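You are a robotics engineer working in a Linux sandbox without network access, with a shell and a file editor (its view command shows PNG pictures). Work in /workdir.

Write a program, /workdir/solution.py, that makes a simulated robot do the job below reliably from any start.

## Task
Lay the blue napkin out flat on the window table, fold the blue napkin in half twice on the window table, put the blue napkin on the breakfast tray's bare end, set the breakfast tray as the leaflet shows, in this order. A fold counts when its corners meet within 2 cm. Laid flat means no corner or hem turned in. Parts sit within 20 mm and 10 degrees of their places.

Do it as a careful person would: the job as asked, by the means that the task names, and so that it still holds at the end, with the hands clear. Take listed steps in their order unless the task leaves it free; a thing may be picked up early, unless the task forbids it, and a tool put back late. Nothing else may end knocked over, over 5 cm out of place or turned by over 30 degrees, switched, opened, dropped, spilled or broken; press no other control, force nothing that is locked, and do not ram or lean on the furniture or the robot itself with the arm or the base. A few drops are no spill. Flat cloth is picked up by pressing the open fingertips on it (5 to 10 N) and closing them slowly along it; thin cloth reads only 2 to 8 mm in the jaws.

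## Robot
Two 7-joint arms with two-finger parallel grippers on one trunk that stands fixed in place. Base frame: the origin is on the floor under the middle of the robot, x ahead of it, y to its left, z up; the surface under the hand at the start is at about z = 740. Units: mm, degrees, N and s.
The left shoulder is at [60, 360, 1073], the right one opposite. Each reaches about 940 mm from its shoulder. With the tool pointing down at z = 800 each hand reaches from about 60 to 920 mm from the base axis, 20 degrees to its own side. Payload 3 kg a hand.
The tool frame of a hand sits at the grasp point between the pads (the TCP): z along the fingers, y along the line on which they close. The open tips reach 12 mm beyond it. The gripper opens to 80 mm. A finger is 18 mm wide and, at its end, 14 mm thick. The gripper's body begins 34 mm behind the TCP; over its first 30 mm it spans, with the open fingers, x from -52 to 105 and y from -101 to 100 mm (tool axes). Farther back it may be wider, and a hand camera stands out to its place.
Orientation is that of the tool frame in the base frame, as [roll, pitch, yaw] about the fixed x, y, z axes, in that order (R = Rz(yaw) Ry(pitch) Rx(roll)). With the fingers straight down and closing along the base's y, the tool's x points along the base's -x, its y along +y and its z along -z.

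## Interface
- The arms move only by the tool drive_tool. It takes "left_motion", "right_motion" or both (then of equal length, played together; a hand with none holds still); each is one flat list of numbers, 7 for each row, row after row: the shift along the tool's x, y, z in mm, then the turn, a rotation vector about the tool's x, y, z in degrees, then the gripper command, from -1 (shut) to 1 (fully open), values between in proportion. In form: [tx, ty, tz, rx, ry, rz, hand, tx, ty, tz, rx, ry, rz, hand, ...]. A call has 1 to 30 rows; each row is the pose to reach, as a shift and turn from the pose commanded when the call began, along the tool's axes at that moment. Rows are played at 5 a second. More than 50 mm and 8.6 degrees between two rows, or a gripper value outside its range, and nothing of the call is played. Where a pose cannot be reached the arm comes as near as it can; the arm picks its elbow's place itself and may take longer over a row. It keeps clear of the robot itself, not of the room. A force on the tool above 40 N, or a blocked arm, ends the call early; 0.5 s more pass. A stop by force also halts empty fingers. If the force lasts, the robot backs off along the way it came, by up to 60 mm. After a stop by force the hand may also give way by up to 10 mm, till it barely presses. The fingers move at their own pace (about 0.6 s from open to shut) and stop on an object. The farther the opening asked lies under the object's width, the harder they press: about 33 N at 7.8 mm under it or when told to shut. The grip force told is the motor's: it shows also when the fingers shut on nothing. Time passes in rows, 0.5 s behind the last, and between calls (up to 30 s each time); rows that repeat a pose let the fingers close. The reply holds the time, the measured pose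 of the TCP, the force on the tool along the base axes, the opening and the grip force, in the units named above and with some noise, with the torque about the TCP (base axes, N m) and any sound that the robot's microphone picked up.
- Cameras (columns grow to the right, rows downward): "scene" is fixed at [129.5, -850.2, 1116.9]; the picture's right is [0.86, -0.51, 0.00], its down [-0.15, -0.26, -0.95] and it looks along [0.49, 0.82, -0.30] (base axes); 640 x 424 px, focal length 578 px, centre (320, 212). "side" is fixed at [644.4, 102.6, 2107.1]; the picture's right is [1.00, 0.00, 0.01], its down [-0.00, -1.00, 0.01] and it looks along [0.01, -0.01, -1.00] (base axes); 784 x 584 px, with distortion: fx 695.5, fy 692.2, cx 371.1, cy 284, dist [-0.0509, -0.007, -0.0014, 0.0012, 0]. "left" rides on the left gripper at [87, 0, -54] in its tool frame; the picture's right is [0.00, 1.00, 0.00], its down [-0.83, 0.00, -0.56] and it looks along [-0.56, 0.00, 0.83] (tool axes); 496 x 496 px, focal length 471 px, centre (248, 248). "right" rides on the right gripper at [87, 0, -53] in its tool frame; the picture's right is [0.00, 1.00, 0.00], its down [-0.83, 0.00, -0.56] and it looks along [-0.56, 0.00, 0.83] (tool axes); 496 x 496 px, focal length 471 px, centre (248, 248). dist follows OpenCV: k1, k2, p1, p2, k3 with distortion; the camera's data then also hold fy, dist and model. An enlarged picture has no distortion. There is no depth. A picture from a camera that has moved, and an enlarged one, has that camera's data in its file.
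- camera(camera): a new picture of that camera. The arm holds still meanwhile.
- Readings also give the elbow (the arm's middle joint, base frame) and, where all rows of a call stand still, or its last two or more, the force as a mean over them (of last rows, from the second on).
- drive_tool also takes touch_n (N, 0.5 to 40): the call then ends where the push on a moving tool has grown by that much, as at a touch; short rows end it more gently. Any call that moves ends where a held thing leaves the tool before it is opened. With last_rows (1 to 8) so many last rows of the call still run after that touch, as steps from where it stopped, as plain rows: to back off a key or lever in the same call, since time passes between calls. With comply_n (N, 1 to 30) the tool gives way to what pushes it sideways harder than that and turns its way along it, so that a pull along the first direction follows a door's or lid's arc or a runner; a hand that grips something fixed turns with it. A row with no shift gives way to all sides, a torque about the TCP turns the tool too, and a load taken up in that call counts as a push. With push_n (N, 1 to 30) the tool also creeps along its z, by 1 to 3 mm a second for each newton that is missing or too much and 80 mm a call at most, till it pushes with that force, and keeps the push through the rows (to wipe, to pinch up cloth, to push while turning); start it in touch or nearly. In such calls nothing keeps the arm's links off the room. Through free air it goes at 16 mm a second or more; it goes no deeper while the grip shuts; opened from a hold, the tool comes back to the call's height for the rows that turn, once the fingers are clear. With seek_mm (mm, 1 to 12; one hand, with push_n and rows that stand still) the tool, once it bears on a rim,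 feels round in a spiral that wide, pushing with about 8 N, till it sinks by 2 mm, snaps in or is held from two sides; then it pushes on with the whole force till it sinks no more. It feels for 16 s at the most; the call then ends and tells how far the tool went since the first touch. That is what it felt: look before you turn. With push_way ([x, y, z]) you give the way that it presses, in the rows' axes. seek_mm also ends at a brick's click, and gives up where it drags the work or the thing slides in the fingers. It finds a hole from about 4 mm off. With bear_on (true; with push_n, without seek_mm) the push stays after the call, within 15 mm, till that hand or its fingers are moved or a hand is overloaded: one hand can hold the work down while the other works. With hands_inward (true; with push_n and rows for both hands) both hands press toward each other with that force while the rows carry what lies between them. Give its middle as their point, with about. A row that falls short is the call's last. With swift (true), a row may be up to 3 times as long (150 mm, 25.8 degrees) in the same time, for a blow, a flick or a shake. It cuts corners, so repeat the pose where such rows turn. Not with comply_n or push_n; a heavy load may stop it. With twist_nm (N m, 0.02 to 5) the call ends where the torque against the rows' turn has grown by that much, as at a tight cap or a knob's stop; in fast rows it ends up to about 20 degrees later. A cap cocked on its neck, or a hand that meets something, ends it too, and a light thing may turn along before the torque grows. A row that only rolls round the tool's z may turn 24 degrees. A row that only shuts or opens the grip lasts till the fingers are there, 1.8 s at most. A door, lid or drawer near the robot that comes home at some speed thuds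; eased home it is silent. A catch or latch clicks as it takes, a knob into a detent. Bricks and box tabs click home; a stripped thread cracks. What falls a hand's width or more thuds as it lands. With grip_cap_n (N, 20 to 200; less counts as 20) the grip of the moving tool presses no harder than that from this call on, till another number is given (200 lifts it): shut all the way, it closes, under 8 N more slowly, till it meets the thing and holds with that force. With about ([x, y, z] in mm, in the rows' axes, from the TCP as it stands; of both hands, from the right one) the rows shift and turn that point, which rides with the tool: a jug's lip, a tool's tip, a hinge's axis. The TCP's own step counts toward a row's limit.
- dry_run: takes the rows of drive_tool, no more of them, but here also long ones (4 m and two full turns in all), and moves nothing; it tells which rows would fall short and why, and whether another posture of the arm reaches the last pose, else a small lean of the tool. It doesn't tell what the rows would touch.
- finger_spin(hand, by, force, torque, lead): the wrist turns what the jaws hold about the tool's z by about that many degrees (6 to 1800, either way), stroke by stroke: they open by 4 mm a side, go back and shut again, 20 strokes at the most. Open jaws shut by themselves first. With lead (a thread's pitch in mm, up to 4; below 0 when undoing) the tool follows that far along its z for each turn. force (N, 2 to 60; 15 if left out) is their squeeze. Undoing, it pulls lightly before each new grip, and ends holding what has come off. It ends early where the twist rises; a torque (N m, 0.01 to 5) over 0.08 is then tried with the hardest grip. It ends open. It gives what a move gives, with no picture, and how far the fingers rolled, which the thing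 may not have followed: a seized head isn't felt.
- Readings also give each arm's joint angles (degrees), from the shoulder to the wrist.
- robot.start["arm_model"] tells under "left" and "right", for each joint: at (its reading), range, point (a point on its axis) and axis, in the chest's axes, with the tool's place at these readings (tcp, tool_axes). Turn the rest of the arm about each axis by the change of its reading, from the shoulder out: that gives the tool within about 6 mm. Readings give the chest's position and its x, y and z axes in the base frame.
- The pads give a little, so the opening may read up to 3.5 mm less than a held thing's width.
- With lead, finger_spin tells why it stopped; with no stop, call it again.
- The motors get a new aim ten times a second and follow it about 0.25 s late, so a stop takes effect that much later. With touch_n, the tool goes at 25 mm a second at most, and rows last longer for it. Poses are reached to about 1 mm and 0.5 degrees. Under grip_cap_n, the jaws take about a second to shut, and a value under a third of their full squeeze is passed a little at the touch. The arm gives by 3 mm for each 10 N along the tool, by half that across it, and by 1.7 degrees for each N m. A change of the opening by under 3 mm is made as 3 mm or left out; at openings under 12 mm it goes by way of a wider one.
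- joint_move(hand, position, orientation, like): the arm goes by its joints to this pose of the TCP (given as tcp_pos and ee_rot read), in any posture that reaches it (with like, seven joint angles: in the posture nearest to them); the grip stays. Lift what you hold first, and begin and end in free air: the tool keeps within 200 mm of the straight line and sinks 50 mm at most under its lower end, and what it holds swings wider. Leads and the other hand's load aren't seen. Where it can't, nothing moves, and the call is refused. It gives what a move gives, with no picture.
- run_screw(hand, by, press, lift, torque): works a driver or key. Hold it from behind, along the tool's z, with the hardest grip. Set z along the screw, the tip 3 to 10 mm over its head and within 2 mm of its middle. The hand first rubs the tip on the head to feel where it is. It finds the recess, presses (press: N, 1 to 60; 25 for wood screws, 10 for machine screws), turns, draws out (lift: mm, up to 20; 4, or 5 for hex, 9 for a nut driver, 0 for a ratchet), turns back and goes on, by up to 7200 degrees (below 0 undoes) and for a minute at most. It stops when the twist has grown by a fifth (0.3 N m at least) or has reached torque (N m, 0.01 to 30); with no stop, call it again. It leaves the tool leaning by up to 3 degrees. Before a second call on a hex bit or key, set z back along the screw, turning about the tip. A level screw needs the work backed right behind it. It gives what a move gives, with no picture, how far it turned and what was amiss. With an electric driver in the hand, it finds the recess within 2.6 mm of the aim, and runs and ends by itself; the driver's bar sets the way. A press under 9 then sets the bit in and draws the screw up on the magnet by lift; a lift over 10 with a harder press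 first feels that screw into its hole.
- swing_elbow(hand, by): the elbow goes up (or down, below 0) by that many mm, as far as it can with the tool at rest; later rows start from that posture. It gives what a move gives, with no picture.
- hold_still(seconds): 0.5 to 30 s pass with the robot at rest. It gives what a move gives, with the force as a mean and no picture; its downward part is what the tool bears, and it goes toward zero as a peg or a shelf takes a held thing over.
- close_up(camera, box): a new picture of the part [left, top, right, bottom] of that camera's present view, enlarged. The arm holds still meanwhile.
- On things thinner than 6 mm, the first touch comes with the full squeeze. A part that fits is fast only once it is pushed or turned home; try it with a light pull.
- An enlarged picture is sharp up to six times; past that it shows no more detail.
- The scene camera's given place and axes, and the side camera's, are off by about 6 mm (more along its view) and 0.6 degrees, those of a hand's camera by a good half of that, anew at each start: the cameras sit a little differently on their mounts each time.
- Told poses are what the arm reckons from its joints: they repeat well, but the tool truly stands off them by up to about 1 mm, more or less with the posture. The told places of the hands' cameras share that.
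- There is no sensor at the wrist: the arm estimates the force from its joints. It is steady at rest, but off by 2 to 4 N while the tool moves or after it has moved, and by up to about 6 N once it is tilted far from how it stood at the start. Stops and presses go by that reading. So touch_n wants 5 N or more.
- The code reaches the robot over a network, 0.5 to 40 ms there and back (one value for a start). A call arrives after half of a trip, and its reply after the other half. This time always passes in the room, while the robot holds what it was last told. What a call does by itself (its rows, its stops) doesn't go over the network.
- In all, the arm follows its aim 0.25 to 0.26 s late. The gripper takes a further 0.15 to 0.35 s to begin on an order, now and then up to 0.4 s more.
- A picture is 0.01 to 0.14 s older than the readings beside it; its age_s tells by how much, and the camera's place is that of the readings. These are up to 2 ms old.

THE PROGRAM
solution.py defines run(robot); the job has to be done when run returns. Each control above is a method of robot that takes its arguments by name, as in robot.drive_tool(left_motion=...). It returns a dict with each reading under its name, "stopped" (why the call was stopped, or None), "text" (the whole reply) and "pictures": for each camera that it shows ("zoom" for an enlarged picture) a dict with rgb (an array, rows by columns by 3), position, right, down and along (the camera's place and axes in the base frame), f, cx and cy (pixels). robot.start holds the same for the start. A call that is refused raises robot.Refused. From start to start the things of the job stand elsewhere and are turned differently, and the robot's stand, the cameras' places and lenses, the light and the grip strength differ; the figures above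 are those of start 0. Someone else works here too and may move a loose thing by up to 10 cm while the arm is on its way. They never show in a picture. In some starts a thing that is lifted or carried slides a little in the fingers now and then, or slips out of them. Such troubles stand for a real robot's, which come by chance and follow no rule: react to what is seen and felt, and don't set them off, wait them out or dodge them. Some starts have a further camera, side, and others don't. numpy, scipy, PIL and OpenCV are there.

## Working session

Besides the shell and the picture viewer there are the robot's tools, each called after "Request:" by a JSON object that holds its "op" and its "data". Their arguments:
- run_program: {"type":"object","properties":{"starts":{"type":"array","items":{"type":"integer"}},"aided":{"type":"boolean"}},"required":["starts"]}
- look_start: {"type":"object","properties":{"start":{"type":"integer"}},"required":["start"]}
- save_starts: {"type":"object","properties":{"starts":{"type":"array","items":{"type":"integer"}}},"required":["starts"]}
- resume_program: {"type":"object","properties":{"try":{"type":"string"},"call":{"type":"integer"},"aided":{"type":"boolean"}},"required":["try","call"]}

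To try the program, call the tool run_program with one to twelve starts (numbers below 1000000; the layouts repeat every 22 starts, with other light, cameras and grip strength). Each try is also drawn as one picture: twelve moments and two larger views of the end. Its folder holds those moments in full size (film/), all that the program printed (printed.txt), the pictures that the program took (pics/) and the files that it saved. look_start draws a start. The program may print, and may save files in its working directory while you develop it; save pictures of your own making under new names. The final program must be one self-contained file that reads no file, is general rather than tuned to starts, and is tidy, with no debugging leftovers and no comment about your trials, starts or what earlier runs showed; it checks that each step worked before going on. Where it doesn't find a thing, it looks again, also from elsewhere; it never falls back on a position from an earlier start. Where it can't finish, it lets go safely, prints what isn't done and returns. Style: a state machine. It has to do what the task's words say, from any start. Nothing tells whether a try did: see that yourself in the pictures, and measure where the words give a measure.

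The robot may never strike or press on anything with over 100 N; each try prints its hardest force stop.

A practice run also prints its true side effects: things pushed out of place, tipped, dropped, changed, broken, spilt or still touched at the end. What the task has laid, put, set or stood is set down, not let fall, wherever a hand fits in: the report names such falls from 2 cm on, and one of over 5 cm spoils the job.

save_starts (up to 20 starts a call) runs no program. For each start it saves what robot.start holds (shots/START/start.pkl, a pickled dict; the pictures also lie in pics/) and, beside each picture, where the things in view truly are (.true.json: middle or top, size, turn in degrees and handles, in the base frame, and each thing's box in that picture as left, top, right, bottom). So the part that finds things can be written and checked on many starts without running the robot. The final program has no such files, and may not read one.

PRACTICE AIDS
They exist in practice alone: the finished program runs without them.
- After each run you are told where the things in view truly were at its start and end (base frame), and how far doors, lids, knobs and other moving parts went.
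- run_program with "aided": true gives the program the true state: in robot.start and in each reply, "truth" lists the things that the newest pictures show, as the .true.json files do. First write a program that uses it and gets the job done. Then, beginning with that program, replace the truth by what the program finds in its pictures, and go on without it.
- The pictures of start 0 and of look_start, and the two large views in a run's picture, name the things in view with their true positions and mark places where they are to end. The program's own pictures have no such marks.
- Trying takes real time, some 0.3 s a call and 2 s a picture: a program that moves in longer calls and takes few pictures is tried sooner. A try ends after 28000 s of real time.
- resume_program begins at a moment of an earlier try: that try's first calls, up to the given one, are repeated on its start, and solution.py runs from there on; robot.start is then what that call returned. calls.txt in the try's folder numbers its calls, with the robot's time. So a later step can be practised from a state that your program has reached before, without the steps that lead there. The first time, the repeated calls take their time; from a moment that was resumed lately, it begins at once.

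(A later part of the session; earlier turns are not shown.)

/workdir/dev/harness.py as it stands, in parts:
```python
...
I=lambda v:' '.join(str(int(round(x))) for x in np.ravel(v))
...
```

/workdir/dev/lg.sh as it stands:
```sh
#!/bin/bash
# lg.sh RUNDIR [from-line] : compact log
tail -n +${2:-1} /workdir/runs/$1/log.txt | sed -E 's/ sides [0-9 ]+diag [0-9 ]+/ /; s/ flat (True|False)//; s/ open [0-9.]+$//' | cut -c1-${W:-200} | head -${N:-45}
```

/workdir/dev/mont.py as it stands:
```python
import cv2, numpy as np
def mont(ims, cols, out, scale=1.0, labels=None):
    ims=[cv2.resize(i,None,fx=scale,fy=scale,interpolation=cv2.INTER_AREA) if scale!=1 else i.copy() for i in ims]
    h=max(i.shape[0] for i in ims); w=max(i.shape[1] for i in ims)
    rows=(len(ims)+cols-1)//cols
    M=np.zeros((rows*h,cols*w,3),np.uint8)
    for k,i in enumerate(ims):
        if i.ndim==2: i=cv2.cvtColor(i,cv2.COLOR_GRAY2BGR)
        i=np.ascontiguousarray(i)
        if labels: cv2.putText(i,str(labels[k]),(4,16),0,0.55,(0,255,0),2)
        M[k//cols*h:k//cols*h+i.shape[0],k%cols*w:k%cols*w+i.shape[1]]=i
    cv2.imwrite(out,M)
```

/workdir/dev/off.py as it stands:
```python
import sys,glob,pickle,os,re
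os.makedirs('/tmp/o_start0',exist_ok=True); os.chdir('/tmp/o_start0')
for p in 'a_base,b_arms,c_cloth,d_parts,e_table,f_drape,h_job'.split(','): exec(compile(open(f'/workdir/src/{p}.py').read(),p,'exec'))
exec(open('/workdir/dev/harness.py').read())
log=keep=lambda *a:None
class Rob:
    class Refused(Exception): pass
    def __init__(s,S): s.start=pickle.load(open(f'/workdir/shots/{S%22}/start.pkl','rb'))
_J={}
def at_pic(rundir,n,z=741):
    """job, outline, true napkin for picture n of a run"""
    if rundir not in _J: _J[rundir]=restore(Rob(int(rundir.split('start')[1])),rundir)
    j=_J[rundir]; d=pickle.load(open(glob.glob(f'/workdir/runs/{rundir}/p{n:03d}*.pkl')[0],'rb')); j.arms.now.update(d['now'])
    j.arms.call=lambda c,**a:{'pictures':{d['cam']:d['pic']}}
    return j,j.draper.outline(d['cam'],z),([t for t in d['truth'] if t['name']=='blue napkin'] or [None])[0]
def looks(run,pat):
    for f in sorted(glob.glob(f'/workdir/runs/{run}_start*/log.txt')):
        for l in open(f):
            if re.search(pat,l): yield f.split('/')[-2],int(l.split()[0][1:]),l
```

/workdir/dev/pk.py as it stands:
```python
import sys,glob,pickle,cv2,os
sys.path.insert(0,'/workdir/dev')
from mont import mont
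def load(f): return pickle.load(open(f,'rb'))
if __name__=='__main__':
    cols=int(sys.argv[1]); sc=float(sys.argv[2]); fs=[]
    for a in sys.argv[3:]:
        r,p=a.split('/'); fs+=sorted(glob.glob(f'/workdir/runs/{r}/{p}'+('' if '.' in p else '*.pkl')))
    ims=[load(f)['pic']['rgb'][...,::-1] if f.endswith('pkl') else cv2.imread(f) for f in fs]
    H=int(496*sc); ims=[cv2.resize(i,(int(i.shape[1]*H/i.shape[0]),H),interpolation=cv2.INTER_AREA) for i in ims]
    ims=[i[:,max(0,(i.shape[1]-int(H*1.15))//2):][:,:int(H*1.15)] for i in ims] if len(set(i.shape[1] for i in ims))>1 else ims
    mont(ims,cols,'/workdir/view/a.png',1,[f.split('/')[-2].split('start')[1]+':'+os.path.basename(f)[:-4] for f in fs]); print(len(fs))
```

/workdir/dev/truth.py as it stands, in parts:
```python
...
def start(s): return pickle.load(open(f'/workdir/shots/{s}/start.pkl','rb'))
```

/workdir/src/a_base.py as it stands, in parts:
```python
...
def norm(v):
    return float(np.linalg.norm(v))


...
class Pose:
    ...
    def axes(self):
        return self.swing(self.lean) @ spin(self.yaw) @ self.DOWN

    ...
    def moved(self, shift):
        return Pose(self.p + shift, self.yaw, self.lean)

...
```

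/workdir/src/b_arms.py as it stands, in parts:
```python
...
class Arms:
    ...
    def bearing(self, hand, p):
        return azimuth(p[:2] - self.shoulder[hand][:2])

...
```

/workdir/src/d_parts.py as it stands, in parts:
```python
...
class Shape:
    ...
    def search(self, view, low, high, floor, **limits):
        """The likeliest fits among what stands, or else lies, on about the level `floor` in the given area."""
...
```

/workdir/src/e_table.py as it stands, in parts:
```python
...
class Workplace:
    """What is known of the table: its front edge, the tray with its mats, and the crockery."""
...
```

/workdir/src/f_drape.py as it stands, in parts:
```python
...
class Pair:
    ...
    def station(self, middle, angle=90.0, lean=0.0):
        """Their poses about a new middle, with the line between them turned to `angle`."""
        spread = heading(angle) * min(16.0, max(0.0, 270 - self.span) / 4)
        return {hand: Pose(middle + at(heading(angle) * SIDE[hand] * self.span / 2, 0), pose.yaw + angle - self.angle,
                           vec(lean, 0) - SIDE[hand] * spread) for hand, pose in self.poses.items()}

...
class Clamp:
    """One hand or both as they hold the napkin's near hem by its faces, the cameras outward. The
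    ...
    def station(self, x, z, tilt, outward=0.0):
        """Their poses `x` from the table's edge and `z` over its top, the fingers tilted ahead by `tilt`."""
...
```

```bash
cd /workdir && ls -d runs/052*; N=16 W=190 dev/lg.sh 052_start16 | grep -v NOTE
```

```text
runs/052_start16
#0 250s edge 525.0
#1 250s LOOK 1 size 330 164 span 340 169 cuts -2 -1 5 5 dent 6 c 712 173 a2 gaps 6 11 329 333 335 339 | 542 250 742, 875 251 741, 871 261 741, 536 250 741
#1 250s shove ['795 233 755 -58 0 0', '602 113 755 62 0 0']
#5 262s shoved L[749 175 754|-60] w0.0 fz6 R[554 62 754|60] w0.0 fz7 | 501 201 729, 828 194 741, 825 203 741, 505 201 717
#8 270s joint_move L[504 252 950|265] w44.1 fz2 R[564 -16 990|60] w44.4 fz1 -58 -34 87 162 -164 50 118 / 26 16 10 111 -3 54 -24
#9 274s joint_move L[504 253 950|265] w44.1 fz3 R[504 -16 950|95] w44.4 fz-0 -58 -34 87 162 -164 50 118 / 56 11 -8 142 -130 60 71
#10 280s drive_tool L[483 213 880|55] w44.1 fz4 R[484 22 880|95] w44.4 fz1 -51 -82 115 154 -146 33 -52 / 59 25 -4 136 -126 70 76
#11 287s drive_tool L[469 184 807|-95] w44.1 fz3 R[470 51 794|96] w44.4 fz-1 -48 -91 124 146 -127 28 -207 / 42 43 17 128 -131 87 75
#12 289s drive_tool L[503 186 738|-95] w44.1 fz3 R[508 51 727|96] w44.4 fz0 -57 -99 129 135 -121 30 -209 / 42 54 13 118 -136 86 77
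#13 291s drive_tool L[507 185 764|-96] w44.1 fz5 R[507 52 764|96] w44.4 fz1 -57 -96 127 137 -125 31 -208 / 42 49 14 121 -135 85 75
#14 293s drive_tool L[506 185 744|-96] w1.7 fz4 R[507 50 742|95] w2.3 fz1 -56 -99 128 135 -121 30 -209 / 42 52 13 119 -135 86 76
#14 293s clamped L[506 185 744|-96] w1.7 fz4 R[507 50 742|95] w2.3 fz1 | 497 200 745, 828 193 741, 825 203 741, 519 197 712
#15 294s drive_tool L[516 184 775|-95] w1.7 fz2 R[512 50 767|95] w2.3 fz1 -63 -87 123 138 -142 32 -203 / 39 45 15 122 -134 76 74
```

```bash
cd /workdir && cat > dev/ik.py <<'E'
exec(open('/workdir/dev/off.py').read())
ST=pickle.load(open('/workdir/shots/0/start.pkl','rb'))
def fk(h,q):
    m=ST['arm_model'][h]; R=np.eye(3); t=np.zeros(3)
    for a0,p,ax,a in zip(m['at'],m['point'],m['axis'],q):
        r=Rotation.from_rotvec(np.array(ax)*np.radians(a-a0)).as_matrix(); p=np.array(p,float)
        t=t+R@(p-r@p); R=R@r
    return t+R@np.array(m['tcp'])+ST['chest position'], R@np.array(m['tool_axes']).T
RG=np.array(ST['arm_model']['left']['range'])
def ik(h,pose,like,margin=0):
    def f(q):
        p,A=fk(h,q); return np.r_[p-pose.p,Rotation.from_matrix(A@pose.axes.T).as_rotvec(degrees=True)*3,0.02*(q-like)]
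    r=optimize.least_squares(f,np.clip(like,RG[:,0]+margin+1,RG[:,1]-margin-1),bounds=(RG[:,0]+margin,RG[:,1]-margin)); return r.x,norm(r.fun[:6])
if __name__=='__main__':
    print(fk('left',[-58,-34,87,162,-164,50,118])[0], fk('right',[56,11,-8,142,-130,60,71]))
    j,o,t=at_pic('045_start1',12); w=j.place; w.things={}
    for name,ent in (('old',lambda c,h,off:c.station(-20,210,80)[h].moved(vec(0,SIDE[h]*off,0))),('new',lambda c,h,off:c.station(40,230,70,10+off/5)[h].moved(vec(0,SIDE[h]*off,0)))):
      for lane in (-36,60,112,160,176):
        Workplace.lane=lane; out=[]
        for hs,W in ((HANDS,330),(HANDS,165),(['left'],165)):
            c=Clamp(w,hs,W)
            for h in hs:
                pose=ent(c,h,max(0,135-c.half)*(len(hs)-1)); turn=-SIDE[h]*j.arms.bearing(h,pose.p-207*pose.axes[:,2])
                q,e=ik(h,pose,np.array((turn-5,35,10,140,-135,70,85.))); out.append(f"{h[0]}{I(q[[3,4,5,6]])}"+(f' E{e:.0f}' if e>1 else ''))
        print(name,lane,' | '.join(out))
E
python dev/ik.py
```

```text
[504.00666259 253.97483172 948.97482522] (array([505.72987634, -22.83670992, 946.00650957]), array([[ 0.09206274, -0.17412467,  0.98041122],
       [-0.9956841 , -0.00437643,  0.09271957],
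       [-0.01185396, -0.98471504, -0.17377449]]))
old -36 l152 -134 62 72 | r159 -145 61 77 | l155 -146 60 78 | r155 -146 60 78 | l138 -121 64 64
old 60 l160 -149 60 78 | r149 -131 63 70 | l156 -147 60 78 | r155 -145 60 77 | l138 -121 64 65
old 112 l163 -148 61 78 | r143 -125 64 67 | l160 -155 59 82 | r149 -138 60 74 | l145 -127 63 68
old 160 l164 -140 63 74 | r136 -120 65 64 | l163 -164 58 86 | r144 -132 61 71 | l151 -132 62 71
old 176 l164 -143 62 75 | r134 -119 65 63 | l162 -164 52 112 | r142 -131 61 69 | l152 -134 62 72
new -36 l139 -118 50 54 | r145 -128 46 59 | l139 -110 55 50 | r139 -110 55 50 | l126 -105 56 46
new 60 l147 -132 45 60 | r137 -115 51 52 | l140 -110 55 50 | r139 -110 55 49 | l126 -106 56 47
new 112 l149 -130 46 58 | r131 -109 54 49 | l144 -117 52 53 | r133 -104 58 47 | l133 -111 53 50
new 160 l150 -123 52 53 | r125 -104 56 46 | l148 -124 49 56 | r127 -100 61 44 | l138 -116 50 53
new 176 l150 -125 51 54 | r122 -103 57 45 | l149 -127 48 57 | r125 -98 62 43 | l140 -118 49 54
```

```bash
cd /workdir && cat > /tmp/t6.py <<'E'
exec(open('/workdir/dev/ik.py').read().split("if __name__")[0])
j,o,t=at_pic('045_start1',12); w=j.place; w.things={}
for name,ent in (('a',lambda c,h,off:c.station(40,230,70,off/5)[h].moved(vec(0,SIDE[h]*off,0))),):
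  for lane in (-36,60,112,160,176):
    Workplace.lane=lane; out=[]
    for hs,W in ((HANDS,330),(HANDS,165),(['left'],165)):
        c=Clamp(w,hs,W); P={}
        for h in hs:
            pose=P[h]=ent(c,h,max(0,145-c.half)*(len(hs)-1)); turn=-SIDE[h]*j.arms.bearing(h,pose.p-207*pose.axes[:,2])
            q,e=ik(h,pose,np.array((turn-5,35,10,140,-135,70,85.))); out.append(f"{h[0]}{I(q[[3,4,5,6]])}"+(f' E{e:.0f}' if e>1 else ''))
        if len(hs)==2: out.append('w%d'%norm((P['left'].p-207*P['left'].axes[:,2])-(P['right'].p-207*P['right'].axes[:,2])))
    print(name,lane,' | '.join(out))
print('stations')
for lane in (-36,60,160,176):
    Workplace.lane=lane; out=[]
    for hs,W in ((HANDS,330),(HANDS,165)):
        c=Clamp(w,hs,W)
        for st in ((-55,90,85),(-55,-12,85)):
            P=c.station(*st)
            for h in hs:
                pose=P[h]; turn=-SIDE[h]*j.arms.bearing(h,pose.p-207*pose.axes[:,2])
                q,e=ik(h,pose,np.array((turn-5,35,10,140,-135,70,85.))); out.append(f"{h[0]}{I(q[[3,4]])}"+(f' E{e:.0f}' if e>1 else ''))
        out.append('w%d'%norm((P['left'].p-207*P['left'].axes[:,2])-(P['right'].p-207*P['right'].axes[:,2])))
    print(lane,' | '.join(out))
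E
python /tmp/t6.py; grep -h NOTE runs/051*/log.txt | sed -E 's/^#[0-9]+ [0-9]+s +NOTE//; s/row [0-9]+/row/g; s/short by.*//' | cut -c1-150 | sort | uniq -c | sort -rn | head -8
```

```text
a -36 l140 -133 42 63 | r145 -145 40 70 | w300 | l142 -122 48 56 | r142 -122 48 56 | w221 | l128 -118 47 54
a 60 l147 -149 39 72 | r138 -130 43 61 | w300 | l142 -123 48 56 | r142 -122 48 56 | w221 | l129 -119 47 54
a 112 l149 -147 40 69 | r133 -123 45 57 | w277 | l146 -131 45 60 | r137 -115 51 53 | w221 | l135 -125 45 58
a 160 l151 -138 44 62 | r127 -117 47 53 | w241 | l149 -139 42 64 | r131 -110 53 49 | w221 | l139 -132 43 62
a 176 l151 -140 43 63 | r125 -115 48 52 | w239 | l149 -142 41 66 | r129 -108 54 48 | w221 | l141 -134 42 64
stations
-36 l150 -132 | r157 -141 | l139 -132 | r146 -140 | w300 | l146 -135 | r146 -135 | l136 -135 | r136 -135 | w178
60 l159 -145 | r147 -129 | l148 -143 | r136 -130 | w300 | l147 -136 | r146 -135 | l136 -136 | r135 -135 | w178
160 l162 -137 | r133 -121 | l149 -135 | r123 -122 | w241 | l158 -148 | r132 -127 | l146 -146 | r122 -128 | w178
176 l163 -140 | r131 -120 | l150 -138 | r121 -121 | w239 | l159 -151 | r130 -125 | l148 -149 | r120 -127 | w178
     26  ['left hand out of reach, approached as far as the arm can: row (row: joint 5, 7 at its end (1 is at the shoulder); 
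      7  ['right hand out of reach, approached as far as the arm can: row (row: the arm would meet the other arm; 
      3  ['left hand out of reach, approached as far as the arm can: row (row: the arm would meet the other arm; 
      3  ['left hand out of reach, approached as far as the arm can: row (row: joint 2, 7 at its end (1 is at the shoulder); 
      1  ['the left forearm leant on something, up to 8 N']
      1  ['the left forearm leant on something, up to 6 N']
      1  ['the left forearm leant on something, up to 4 N']
      1  ['the left forearm leant on something, up to 13 N']
```

```bash
cd /workdir && grep -H "leant" runs/051*/log.txt | cut -c1-60; cat > dev/fs.py <<'E'
import sys,glob,re,numpy as np
def C(l): 
    m=re.search(r'\| (.*) open',l); return np.array([[float(x) for x in c.split()] for c in m.group(1).split(',')]) if m else None
I=lambda v:' '.join('%d'%round(x) for x in np.ravel(v))
for run in sys.argv[1].split(','):
  for f in sorted(glob.glob(f'/workdir/runs/{run}_start*/log.txt'),key=lambda f:int(f.split('start')[1].split('/')[0])):
    S=f.split('start')[1].split('/')[0]; L=open(f).read().split('\n')
    for i,l in enumerate(L):
        if ' back L[' not in l: continue
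        cl=[x for x in L[:i] if ' clamped ' in x][-1]; nx=[x for x in L[i:] if ' LOOK ' in x]; pv=[x for x in L[:i] if ' LOOK ' in x][-1]
        if not nx: continue
        k=int(nx[0].split()[3]); 
        if len(sys.argv)>2 and k!=int(sys.argv[2]): continue
        c0=C(cl); c1=C(l); c2=C(nx[0]); H=[np.array([float(x) for x in m.split()]) for m in re.findall(r'\[([-\d ]+)\|',cl)]; H1=[np.array([float(x) for x in m.split()]) for m in re.findall(r'\[([-\d ]+)\|',l)]
        o=np.argsort(c0[:,0]); near=o[:2][np.argsort(-c0[o[:2],1])]; far=o[2:][np.argsort(-c0[o[2:],1])]
        est=[np.array([float(x) for x in re.search(r'corner \w+ ([-\d ]+) tip',x).group(1).split()]) for x in L[:i] if ' corner ' in x][-2:]
        if k==1:
            print(run,S,l.split()[0],'cuts',re.search(r'cuts ([-\d ]+) dent',pv).group(1),'|',' || '.join(f"grip {I((c0[near[h]]-H[h])[:2])} est {I(est[h]-c1[far[h],:2])} back {I(c1[near[h]]-c1[far[h]])} end {I(c2[near[h]]-c2[far[h]])}" for h in (0,1)))
        else: print(run,S,l.split()[0],'held',I(c0[near[0]]-H[0]),',',I(c0[near[1]]-H[0]),'est',I(est[0]-c1[far,:2].mean(0)),'| back',', '.join(I(c1[q]-c1[far].mean(0)) for q in (*near,*far)),'| end',', '.join(I(c2[q]-c2[far].mean(0)) for q in (*near,*far)))
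E
python dev/fs.py 045,051 1; python dev/fs.py 045,051 2
```

```text
runs/051_start14/log.txt:#69 124s   NOTE ['the left forearm 
runs/051_start14/log.txt:#70 124s   NOTE ['the left forearm 
runs/051_start16/log.txt:#192 356s   NOTE ['the left forearm
runs/051_start16/log.txt:#193 357s   NOTE ['the left forearm
runs/051_start16/log.txt:#378 708s   NOTE ['the left forearm
runs/051_start16/log.txt:#379 708s   NOTE ['the left forearm
045 0 #98 cuts 3 5 1 -2 | grip -11 14 est 4 -6 back 2 -4 27 end 0 -3 1 || grip -2 -13 est 2 2 back 11 2 20 end 7 -3 1
045 2 #98 cuts 5 1 3 3 | grip -7 13 est 3 -3 back 5 -6 26 end 3 -2 1 || grip -5 -13 est -2 3 back 3 6 23 end 0 2 1
045 5 #115 cuts 6 4 0 7 | grip 2 14 est 4 -4 back 12 -4 19 end 7 -7 1 || grip -3 -13 est 3 5 back 10 6 19 end 7 3 0
045 6 #80 cuts 4 6 3 4 | grip -6 11 est 3 -3 back 7 -9 23 end 5 -7 2 || grip -5 -16 est 3 2 back 8 3 21 end 2 4 3
045 7 #81 cuts 2 4 4 0 | grip -3 17 est 5 -4 back 11 -4 22 end 8 -4 3 || grip -1 -17 est -1 2 back 8 3 12 end -2 5 -2
045 8 #117 cuts -1 6 4 1 | grip -9 12 est 4 -1 back 4 -5 27 end -1 -3 0 || grip -8 -16 est 1 0 back 3 -2 24 end -1 0 6
045 9 #89 cuts 6 2 2 4 | grip -4 11 est 11 -1 back 13 -4 23 end 8 -4 1 || grip 2 -17 est -1 9 back 10 7 19 end 12 3 17
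045 10 #196 cuts -1 4 3 5 | grip -3 16 est 2 -3 back 5 -6 20 end 3 -6 0 || grip -2 -17 est -3 2 back 3 4 23 end 1 0 5
051 7 #98 cuts 6 3 1 6 | grip -5 7 est 2 1 back 7 -9 22 end 3 -8 1 || grip -4 -14 est 5 6 back 11 8 21 end 5 10 1
051 9 #89 cuts 3 5 3 5 | grip -5 10 est 3 0 back 5 -4 23 end 1 -3 1 || grip -11 -14 est -1 7 back -1 6 27 end -5 4 10
051 12 #99 cuts 6 3 6 0 | grip -9 12 est 3 2 back 4 -3 27 end 0 -1 1 || grip -8 -15 est 2 5 back 3 8 26 end -1 3 5
051 14 #244 cuts 4 12 6 1 | grip -9 16 est 7 -1 back 8 3 24 end 6 1 9 || grip -7 -13 est -18 -1 back -15 -2 25 end -20 -6 0
051 16 #90 cuts 4 1 2 2 | grip -6 9 est 11 0 back 13 3 24 end 9 3 0 || grip -5 -14 est 1 23 back 3 16 25 end 0 8 1
051 16 #276 cuts 1 7 3 5 | grip 0 7 est 12 0 back 18 4 17 end 19 5 1 || grip -5 -17 est 6 23 back 11 8 19 end 7 7 -1
051 17 #157 cuts 6 1 8 1 | grip 24 -7 est 2 -3 back 24 -23 4 end 16 -15 12 || grip 2 -14 est -1 5 back 8 5 19 end 10 4 6
051 19 #124 cuts 1 1 -5 3 | grip -13 10 est 3 0 back 2 -5 28 end -3 -2 0 || grip -11 -18 est -5 9 back -4 5 28 end -8 6 10
051 20 #147 cuts 2 5 -1 4 | grip 0 15 est 6 -5 back 13 -3 20 end 10 -3 6 || grip -5 -16 est 6 1 back 10 0 23 end 7 -1 1
045 0 #140 held -7 17 0 , -12 13 0 est 0 2 | back -1 6 26, -3 2 28, -1 0 0, 1 0 0 | end -5 10 0, -6 8 2, -1 0 0, 1 0 0
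045 2 #130 held -8 19 1 , -10 17 1 est -1 0 | back 1 0 27, -2 -1 29, 0 2 0, 0 -2 0 | end -9 1 0, -13 0 0, 0 2 0, 0 -2 0
045 5 #147 held -8 13 1 , -5 7 1 est 4 -4 | back 4 -4 28, 8 -10 26, 0 2 0, 0 -2 0 | end -4 -2 4, 1 -8 4, 1 2 0, -1 -2 0
045 6 #112 held -8 11 0 , -7 7 1 est 8 5 | back 8 4 27, 10 0 26, 1 8 0, -1 -8 0 | end -2 5 3, 6 2 6, 0 8 0, 0 -8 0
045 7 #113 held -9 14 0 , -3 12 1 est 9 8 | back 8 10 27, 15 7 23, 3 12 0, -3 -12 0 | end 1 8 10, 11 9 6, 3 12 0, -3 -12 0
045 8 #149 held -5 17 0 , -4 16 -1 est 4 -2 | back 6 -4 22, 6 -6 22, 0 0 -2, 0 0 2 | end 0 -2 8, -4 -4 0, 0 0 0, 0 0 0
045 10 #228 held -2 14 0 , -2 14 1 est 0 -2 | back 3 -4 24, 4 -5 24, 2 1 0, -2 -1 0 | end -4 -3 0, -2 -4 5, 2 1 0, -2 -1 0
051 9 #146 held -10 18 1 , -10 12 1 est -1 1 | back -2 3 28, -3 -2 28, 0 1 0, 0 -1 0 | end -10 6 5, -14 2 0, 0 0 0, 0 0 0
051 12 #156 held -10 18 1 , -11 16 1 est 0 2 | back 0 2 28, -2 1 28, -2 -1 0, 2 1 0 | end -8 4 3, -12 2 0, -2 0 0, 2 0 0
051 14 #301 held -11 17 1 , 0 -1 0 est 4 2 | back 3 8 28, 10 -12 20, 2 0 0, -2 0 0 | end -2 8 7, -6 -2 0, 2 0 0, -2 0 0
051 17 #214 held -5 12 0 , -2 -3 0 est 6 7 | back 8 7 25, 12 -7 22, 2 9 0, -2 -9 0 | end -2 5 1, 8 -5 5, 2 9 0, -2 -9 0
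051 19 #181 held -12 13 0 , 14 1 -2 est -2 0 | back -4 5 28, 14 -7 12, -2 -1 0, 2 1 0 | end -4 6 26, 2 -4 -2, -2 -2 -2, 2 2 2
051 20 #204 held -2 13 0 , -3 7 1 est 3 -5 | back 9 -6 22, 8 -12 24, 1 3 0, -1 -3 0 | end -1 -6 3, 0 -10 5, 1 2 1, -1 -2 -1
```

```bash
cd /workdir && for f in runs/045_start*/log.txt runs/051_start*/log.txt; do s=$(grep -h " clamped " $f | sed -E 's/^(#[0-9]+).*L\[[^]]*\] w([0-9.]+).*R\[[^]]*\] w([0-9.]+).*/\1:\2,\3/; s/,[0-9][0-9]\.[0-9]$//' | tr '\n' ' '); [ -n "$s" ] && echo "$(echo $f | sed 's/runs.//;s/.log.txt//;s/start//') $s"; done; ls runs/051_start14/{o,p}24[0-4]* runs/051_start16/p27[2-6]*; python dev/pk.py 4 0.75 051_start14/p242 051_start14/p243 051_start16/p274 051_start16/p275 051_start17/p155 051_start19/p179 051_start19/p188 051_start19/p207
```

```text
045_0 #92:1.8,1.8 #134:2.2,2.2 #165:2.9 
045_10 #190:1.8,1.6 #222:2.3,2.3 #253:3.0 
045_2 #92:1.8,1.8 #124:2.1,2.1 #155:3.1 
045_5 #109:1.7,1.7 #141:2.3,2.3 #172:2.6 
045_6 #74:1.6,1.8 #106:2.3,2.1 #137:2.5 
045_7 #75:1.8,1.8 #107:2.4,2.2 #138:2.8 
045_8 #111:1.7,1.7 #143:2.0,2.4 #174:11.2 
045_9 #83:1.7,1.7 
051_12 #93:1.9,1.9 #150:2.2,2.2 #195:3.0 
051_13 #153:1.9,0.0 #179:2.4,0.0 
051_14 #238:1.8,1.8 #295:2.2,2.2 #340:3.0 
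051_16 #84:1.7,1.7 #142:1.7,2.3 #270:1.7,1.7 #328:2.3,2.3 
051_17 #151:1.9,1.7 #208:2.2,2.4 #253:3.1 
051_19 #118:1.8,1.8 #175:2.2,2.2 #220:2.5 
051_20 #141:1.8,1.6 #198:2.3,2.2 #243:3.4 
051_7 #92:1.8,2.0 #196:0.0,1.8 
051_9 #83:1.7,1.7 #140:2.3,2.0 #185:3.5 
runs/051_start14/o242.png
runs/051_start14/o243.png
runs/051_start14/p242_left.pkl
runs/051_start14/p243_right.pkl
runs/051_start16/p274_left.pkl
runs/051_start16/p275_right.pkl
8
```

View /workdir/view/a.png

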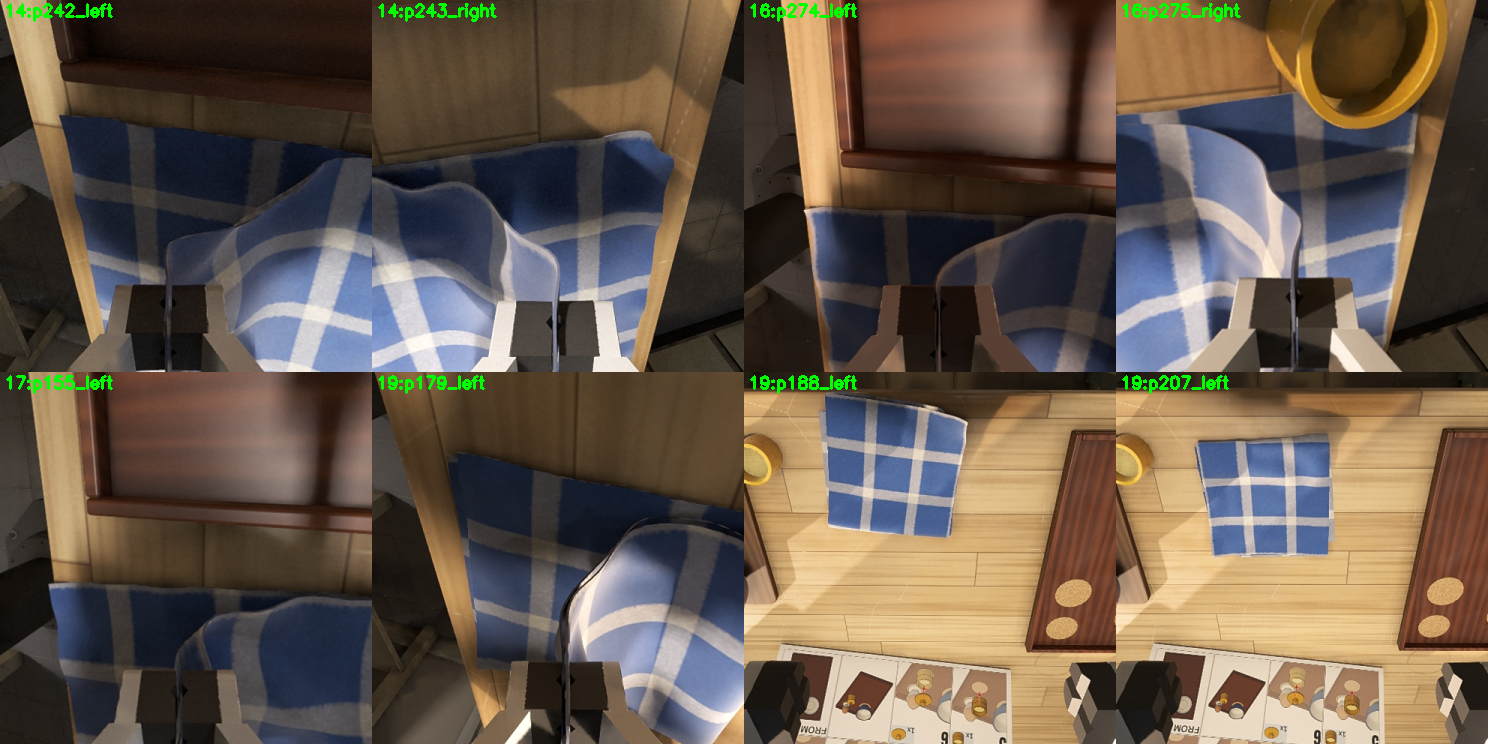

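```bash
cd /workdir && python - <<'E'
import re,glob
for tag in ('LOOK 1','LOOK 2','TRAY'):
    print(tag); rows=[]
    for f in sorted(glob.glob('runs/0[45][51]_start*/log.txt')):
        if f[5:8] not in('045','051'): continue
        for l in open(f):
            if f's {tag} ' in l:
                m=re.search(r'size (\d+) (\d+) span (\d+) (\d+) sides ([\d ]+) diag (\d+) (\d+) cuts ([-\d ]+) dent (\d+).*gaps ([\d ]+)',l)
                if not m: continue
                g=[int(x) for x in m.group(10).split()]; sz=[int(m.group(i)) for i in range(1,5)]
                if tag=='LOOK 1' and (sz[0]>200 or sz[1]<300): continue
                rows.append((g[1] if tag=='LOOK 1' else g[-1],f"{f[6:8]}_{f.split('start')[1].split('/')[0]} {sz[0]}x{sz[1]}+{sz[2]-sz[0]},{sz[3]-sz[1]} c{m.group(8).strip().replace(' ',',')} dd{int(m.group(6))-int(m.group(7))} d{m.group(9)}"))
    print(' | '.join(f'[{g}] {t}' for g,t in sorted(rows)))
E
grep "LOOK 0" runs/045_start3/log.txt | grep -E "open (0.9[6-9]|1)" | cut -c1-130
```

```text
LOOK 1
[4] 45_2 162x332+8,7 c2,-4,1,2 dd-6 d5 | [6] 45_8 159x331+6,7 c1,1,3,4 dd3 d5 | [6] 51_12 162x330+10,7 c3,-4,-2,3 dd-2 d6 | [7] 45_10 162x329+6,4 c4,4,7,4 dd-1 d8 | [8] 45_0 164x332+5,5 c4,0,3,3 dd-4 d6 | [9] 45_6 163x329+6,8 c4,1,2,1 dd-2 d6 | [9] 45_7 166x331+7,7 c6,3,4,2 dd-1 d6 | [9] 51_16 167x330+4,9 c1,-1,0,4 dd5 d8 | [10] 45_5 164x329+5,9 c3,2,3,0 dd-1 d7 | [11] 51_7 167x331+4,5 c2,1,1,1 dd0 d10 | [12] 51_20 165x330+4,10 c4,3,2,2 dd-2 d7 | [12] 51_9 165x330+6,11 c4,-6,-1,3 dd-7 d9 | [14] 51_19 164x330+7,12 c-1,-3,-3,1 dd-1 d6 | [20] 51_16 170x330+6,13 c1,3,-3,3 dd3 d11 | [21] 45_9 168x331+4,11 c4,-2,0,1 dd-2 d5 | [21] 51_14 166x330+3,12 c4,-5,1,3 dd-10 d7 | [25] 51_17 169x330+6,13 c4,-2,1,3 dd-3 d5
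LOOK 2
[8] 45_10 155x155+4,3 c0,4,2,4 dd6 d4 | [9] 45_10 163x155+2,5 c3,2,1,3 dd0 d3 | [9] 45_8 157x157+2,2 c3,2,1,2 dd0 d3 | [9] 45_8 163x157+3,3 c2,1,2,4 dd1 d4 | [9] 51_14 165x165+8,3 c2,3,-1,4 dd6 d4 | [11] 45_5 161x158+5,3 c2,3,1,2 dd2 d5 | [11] 51_9 162x165+5,4 c0,1,0,2 dd3 d4 | [12] 45_5 156x157+3,3 c1,2,1,3 dd2 d3 | [12] 51_12 161x164+10,3 c3,0,-4,3 dd3 d3 | [13] 45_0 162x164+4,5 c0,2,2,1 dd2 d4 | [13] 45_0 169x163+3,10 c2,-1,2,1 dd-3 d3 | [13] 45_2 168x165+4,5 c1,1,0,3 dd3 d4 | [13] 51_14 169x165+4,7 c2,0,3,4 dd-1 d5 | [13] 51_20 156x157+2,5 c3,3,2,2 dd1 d4 | [13] 51_20 161x157+3,4 c1,3,0,4 dd6 d4 | [14] 45_2 161x163+2,7 c2,2,2,-1 dd-4 d3 | [14] 51_12 166x162+4,6 c1,-3,5,2 dd-7 d5 | [14] 51_9 169x165+2,4 c1,0,2,2 dd-1 d4 | [15] 45_6 153x153+8,10 c1,3,-3,2 dd6 d5 | [16] 45_6 162x158+5,9 c3,-6,5,3 dd-11 d5 | [18] 51_17 157x168+7,3 c5,4,-2,6 dd8 d6 | [19] 51_17 167x169+4,5 c5,-1,11,4 dd-12 d10 | [25] 45_7 155x155+7,11 c4,1,-1,4 dd1 d7 | [26] 45_7 166x158+5,12 c3,-5,6,4 dd-10 d6 | [26] 51_19 164x166+4,4 c3,-2,0,4 dd0 d3 | [30] 51_19 168x165+4,8 c1,1,2,9 dd7 d7
TRAY
[6] 51_9 162x165+3,5 c0,1,3,2 dd0 d4 | [7] 45_10 168x156+5,2 c3,2,5,3 dd-3 d3 | [7] 45_10 169x157+3,1 c4,1,4,4 dd-3 d4 | [9] 45_2 162x169+5,4 c1,3,1,1 dd1 d5 | [9] 45_2 163x165+5,7 c-1,1,1,1 dd1 d5 | [10] 45_5 169x159+5,2 c1,3,4,4 dd2 d4 | [10] 45_5 170x159+4,2 c1,3,5,4 dd1 d5 | [10] 51_12 162x163+8,5 c0,-3,4,1 dd-5 d5 | [11] 51_20 167x157+6,3 c0,2,4,4 dd2 d4 | [11] 51_20 168x157+5,2 c0,4,4,4 dd4 d5 | [12] 51_14 161x169+3,2 c4,4,3,1 dd-3 d4 | [16] 45_0 163x173+5,5 c6,6,2,1 dd0 d6 | [16] 45_6 170x166+6,3 c1,4,4,6 dd6 d4 | [16] 51_17 170x167+5,2 c2,6,6,6 dd5 d7 | [16] 51_17 171x167+5,2 c2,6,6,6 dd4 d6 | [17] 45_6 169x164+6,4 c1,3,4,5 dd3 d4 | [26] 45_7 171x170+4,3 c3,8,6,5 dd4 d6 | [27] 45_7 171x171+5,2 c3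,8,6,6 dd5 d7 | [31] 51_19 180x168+6,12 c10,3,1,11 dd3 d12 | [31] 51_19 180x169+5,10 c11,3,1,16 dd7 d11 | [182] 45_8 201x141+31,65 c-10,-13,15,-30 dd-38 d32
#192 378s LOOK 0 size 325 331 span 338 336 sides 326 311 328 335 diag 469 450 cuts -1 10 -5 3 dent 8 c 708 57 a1 flat False gaps 3
```

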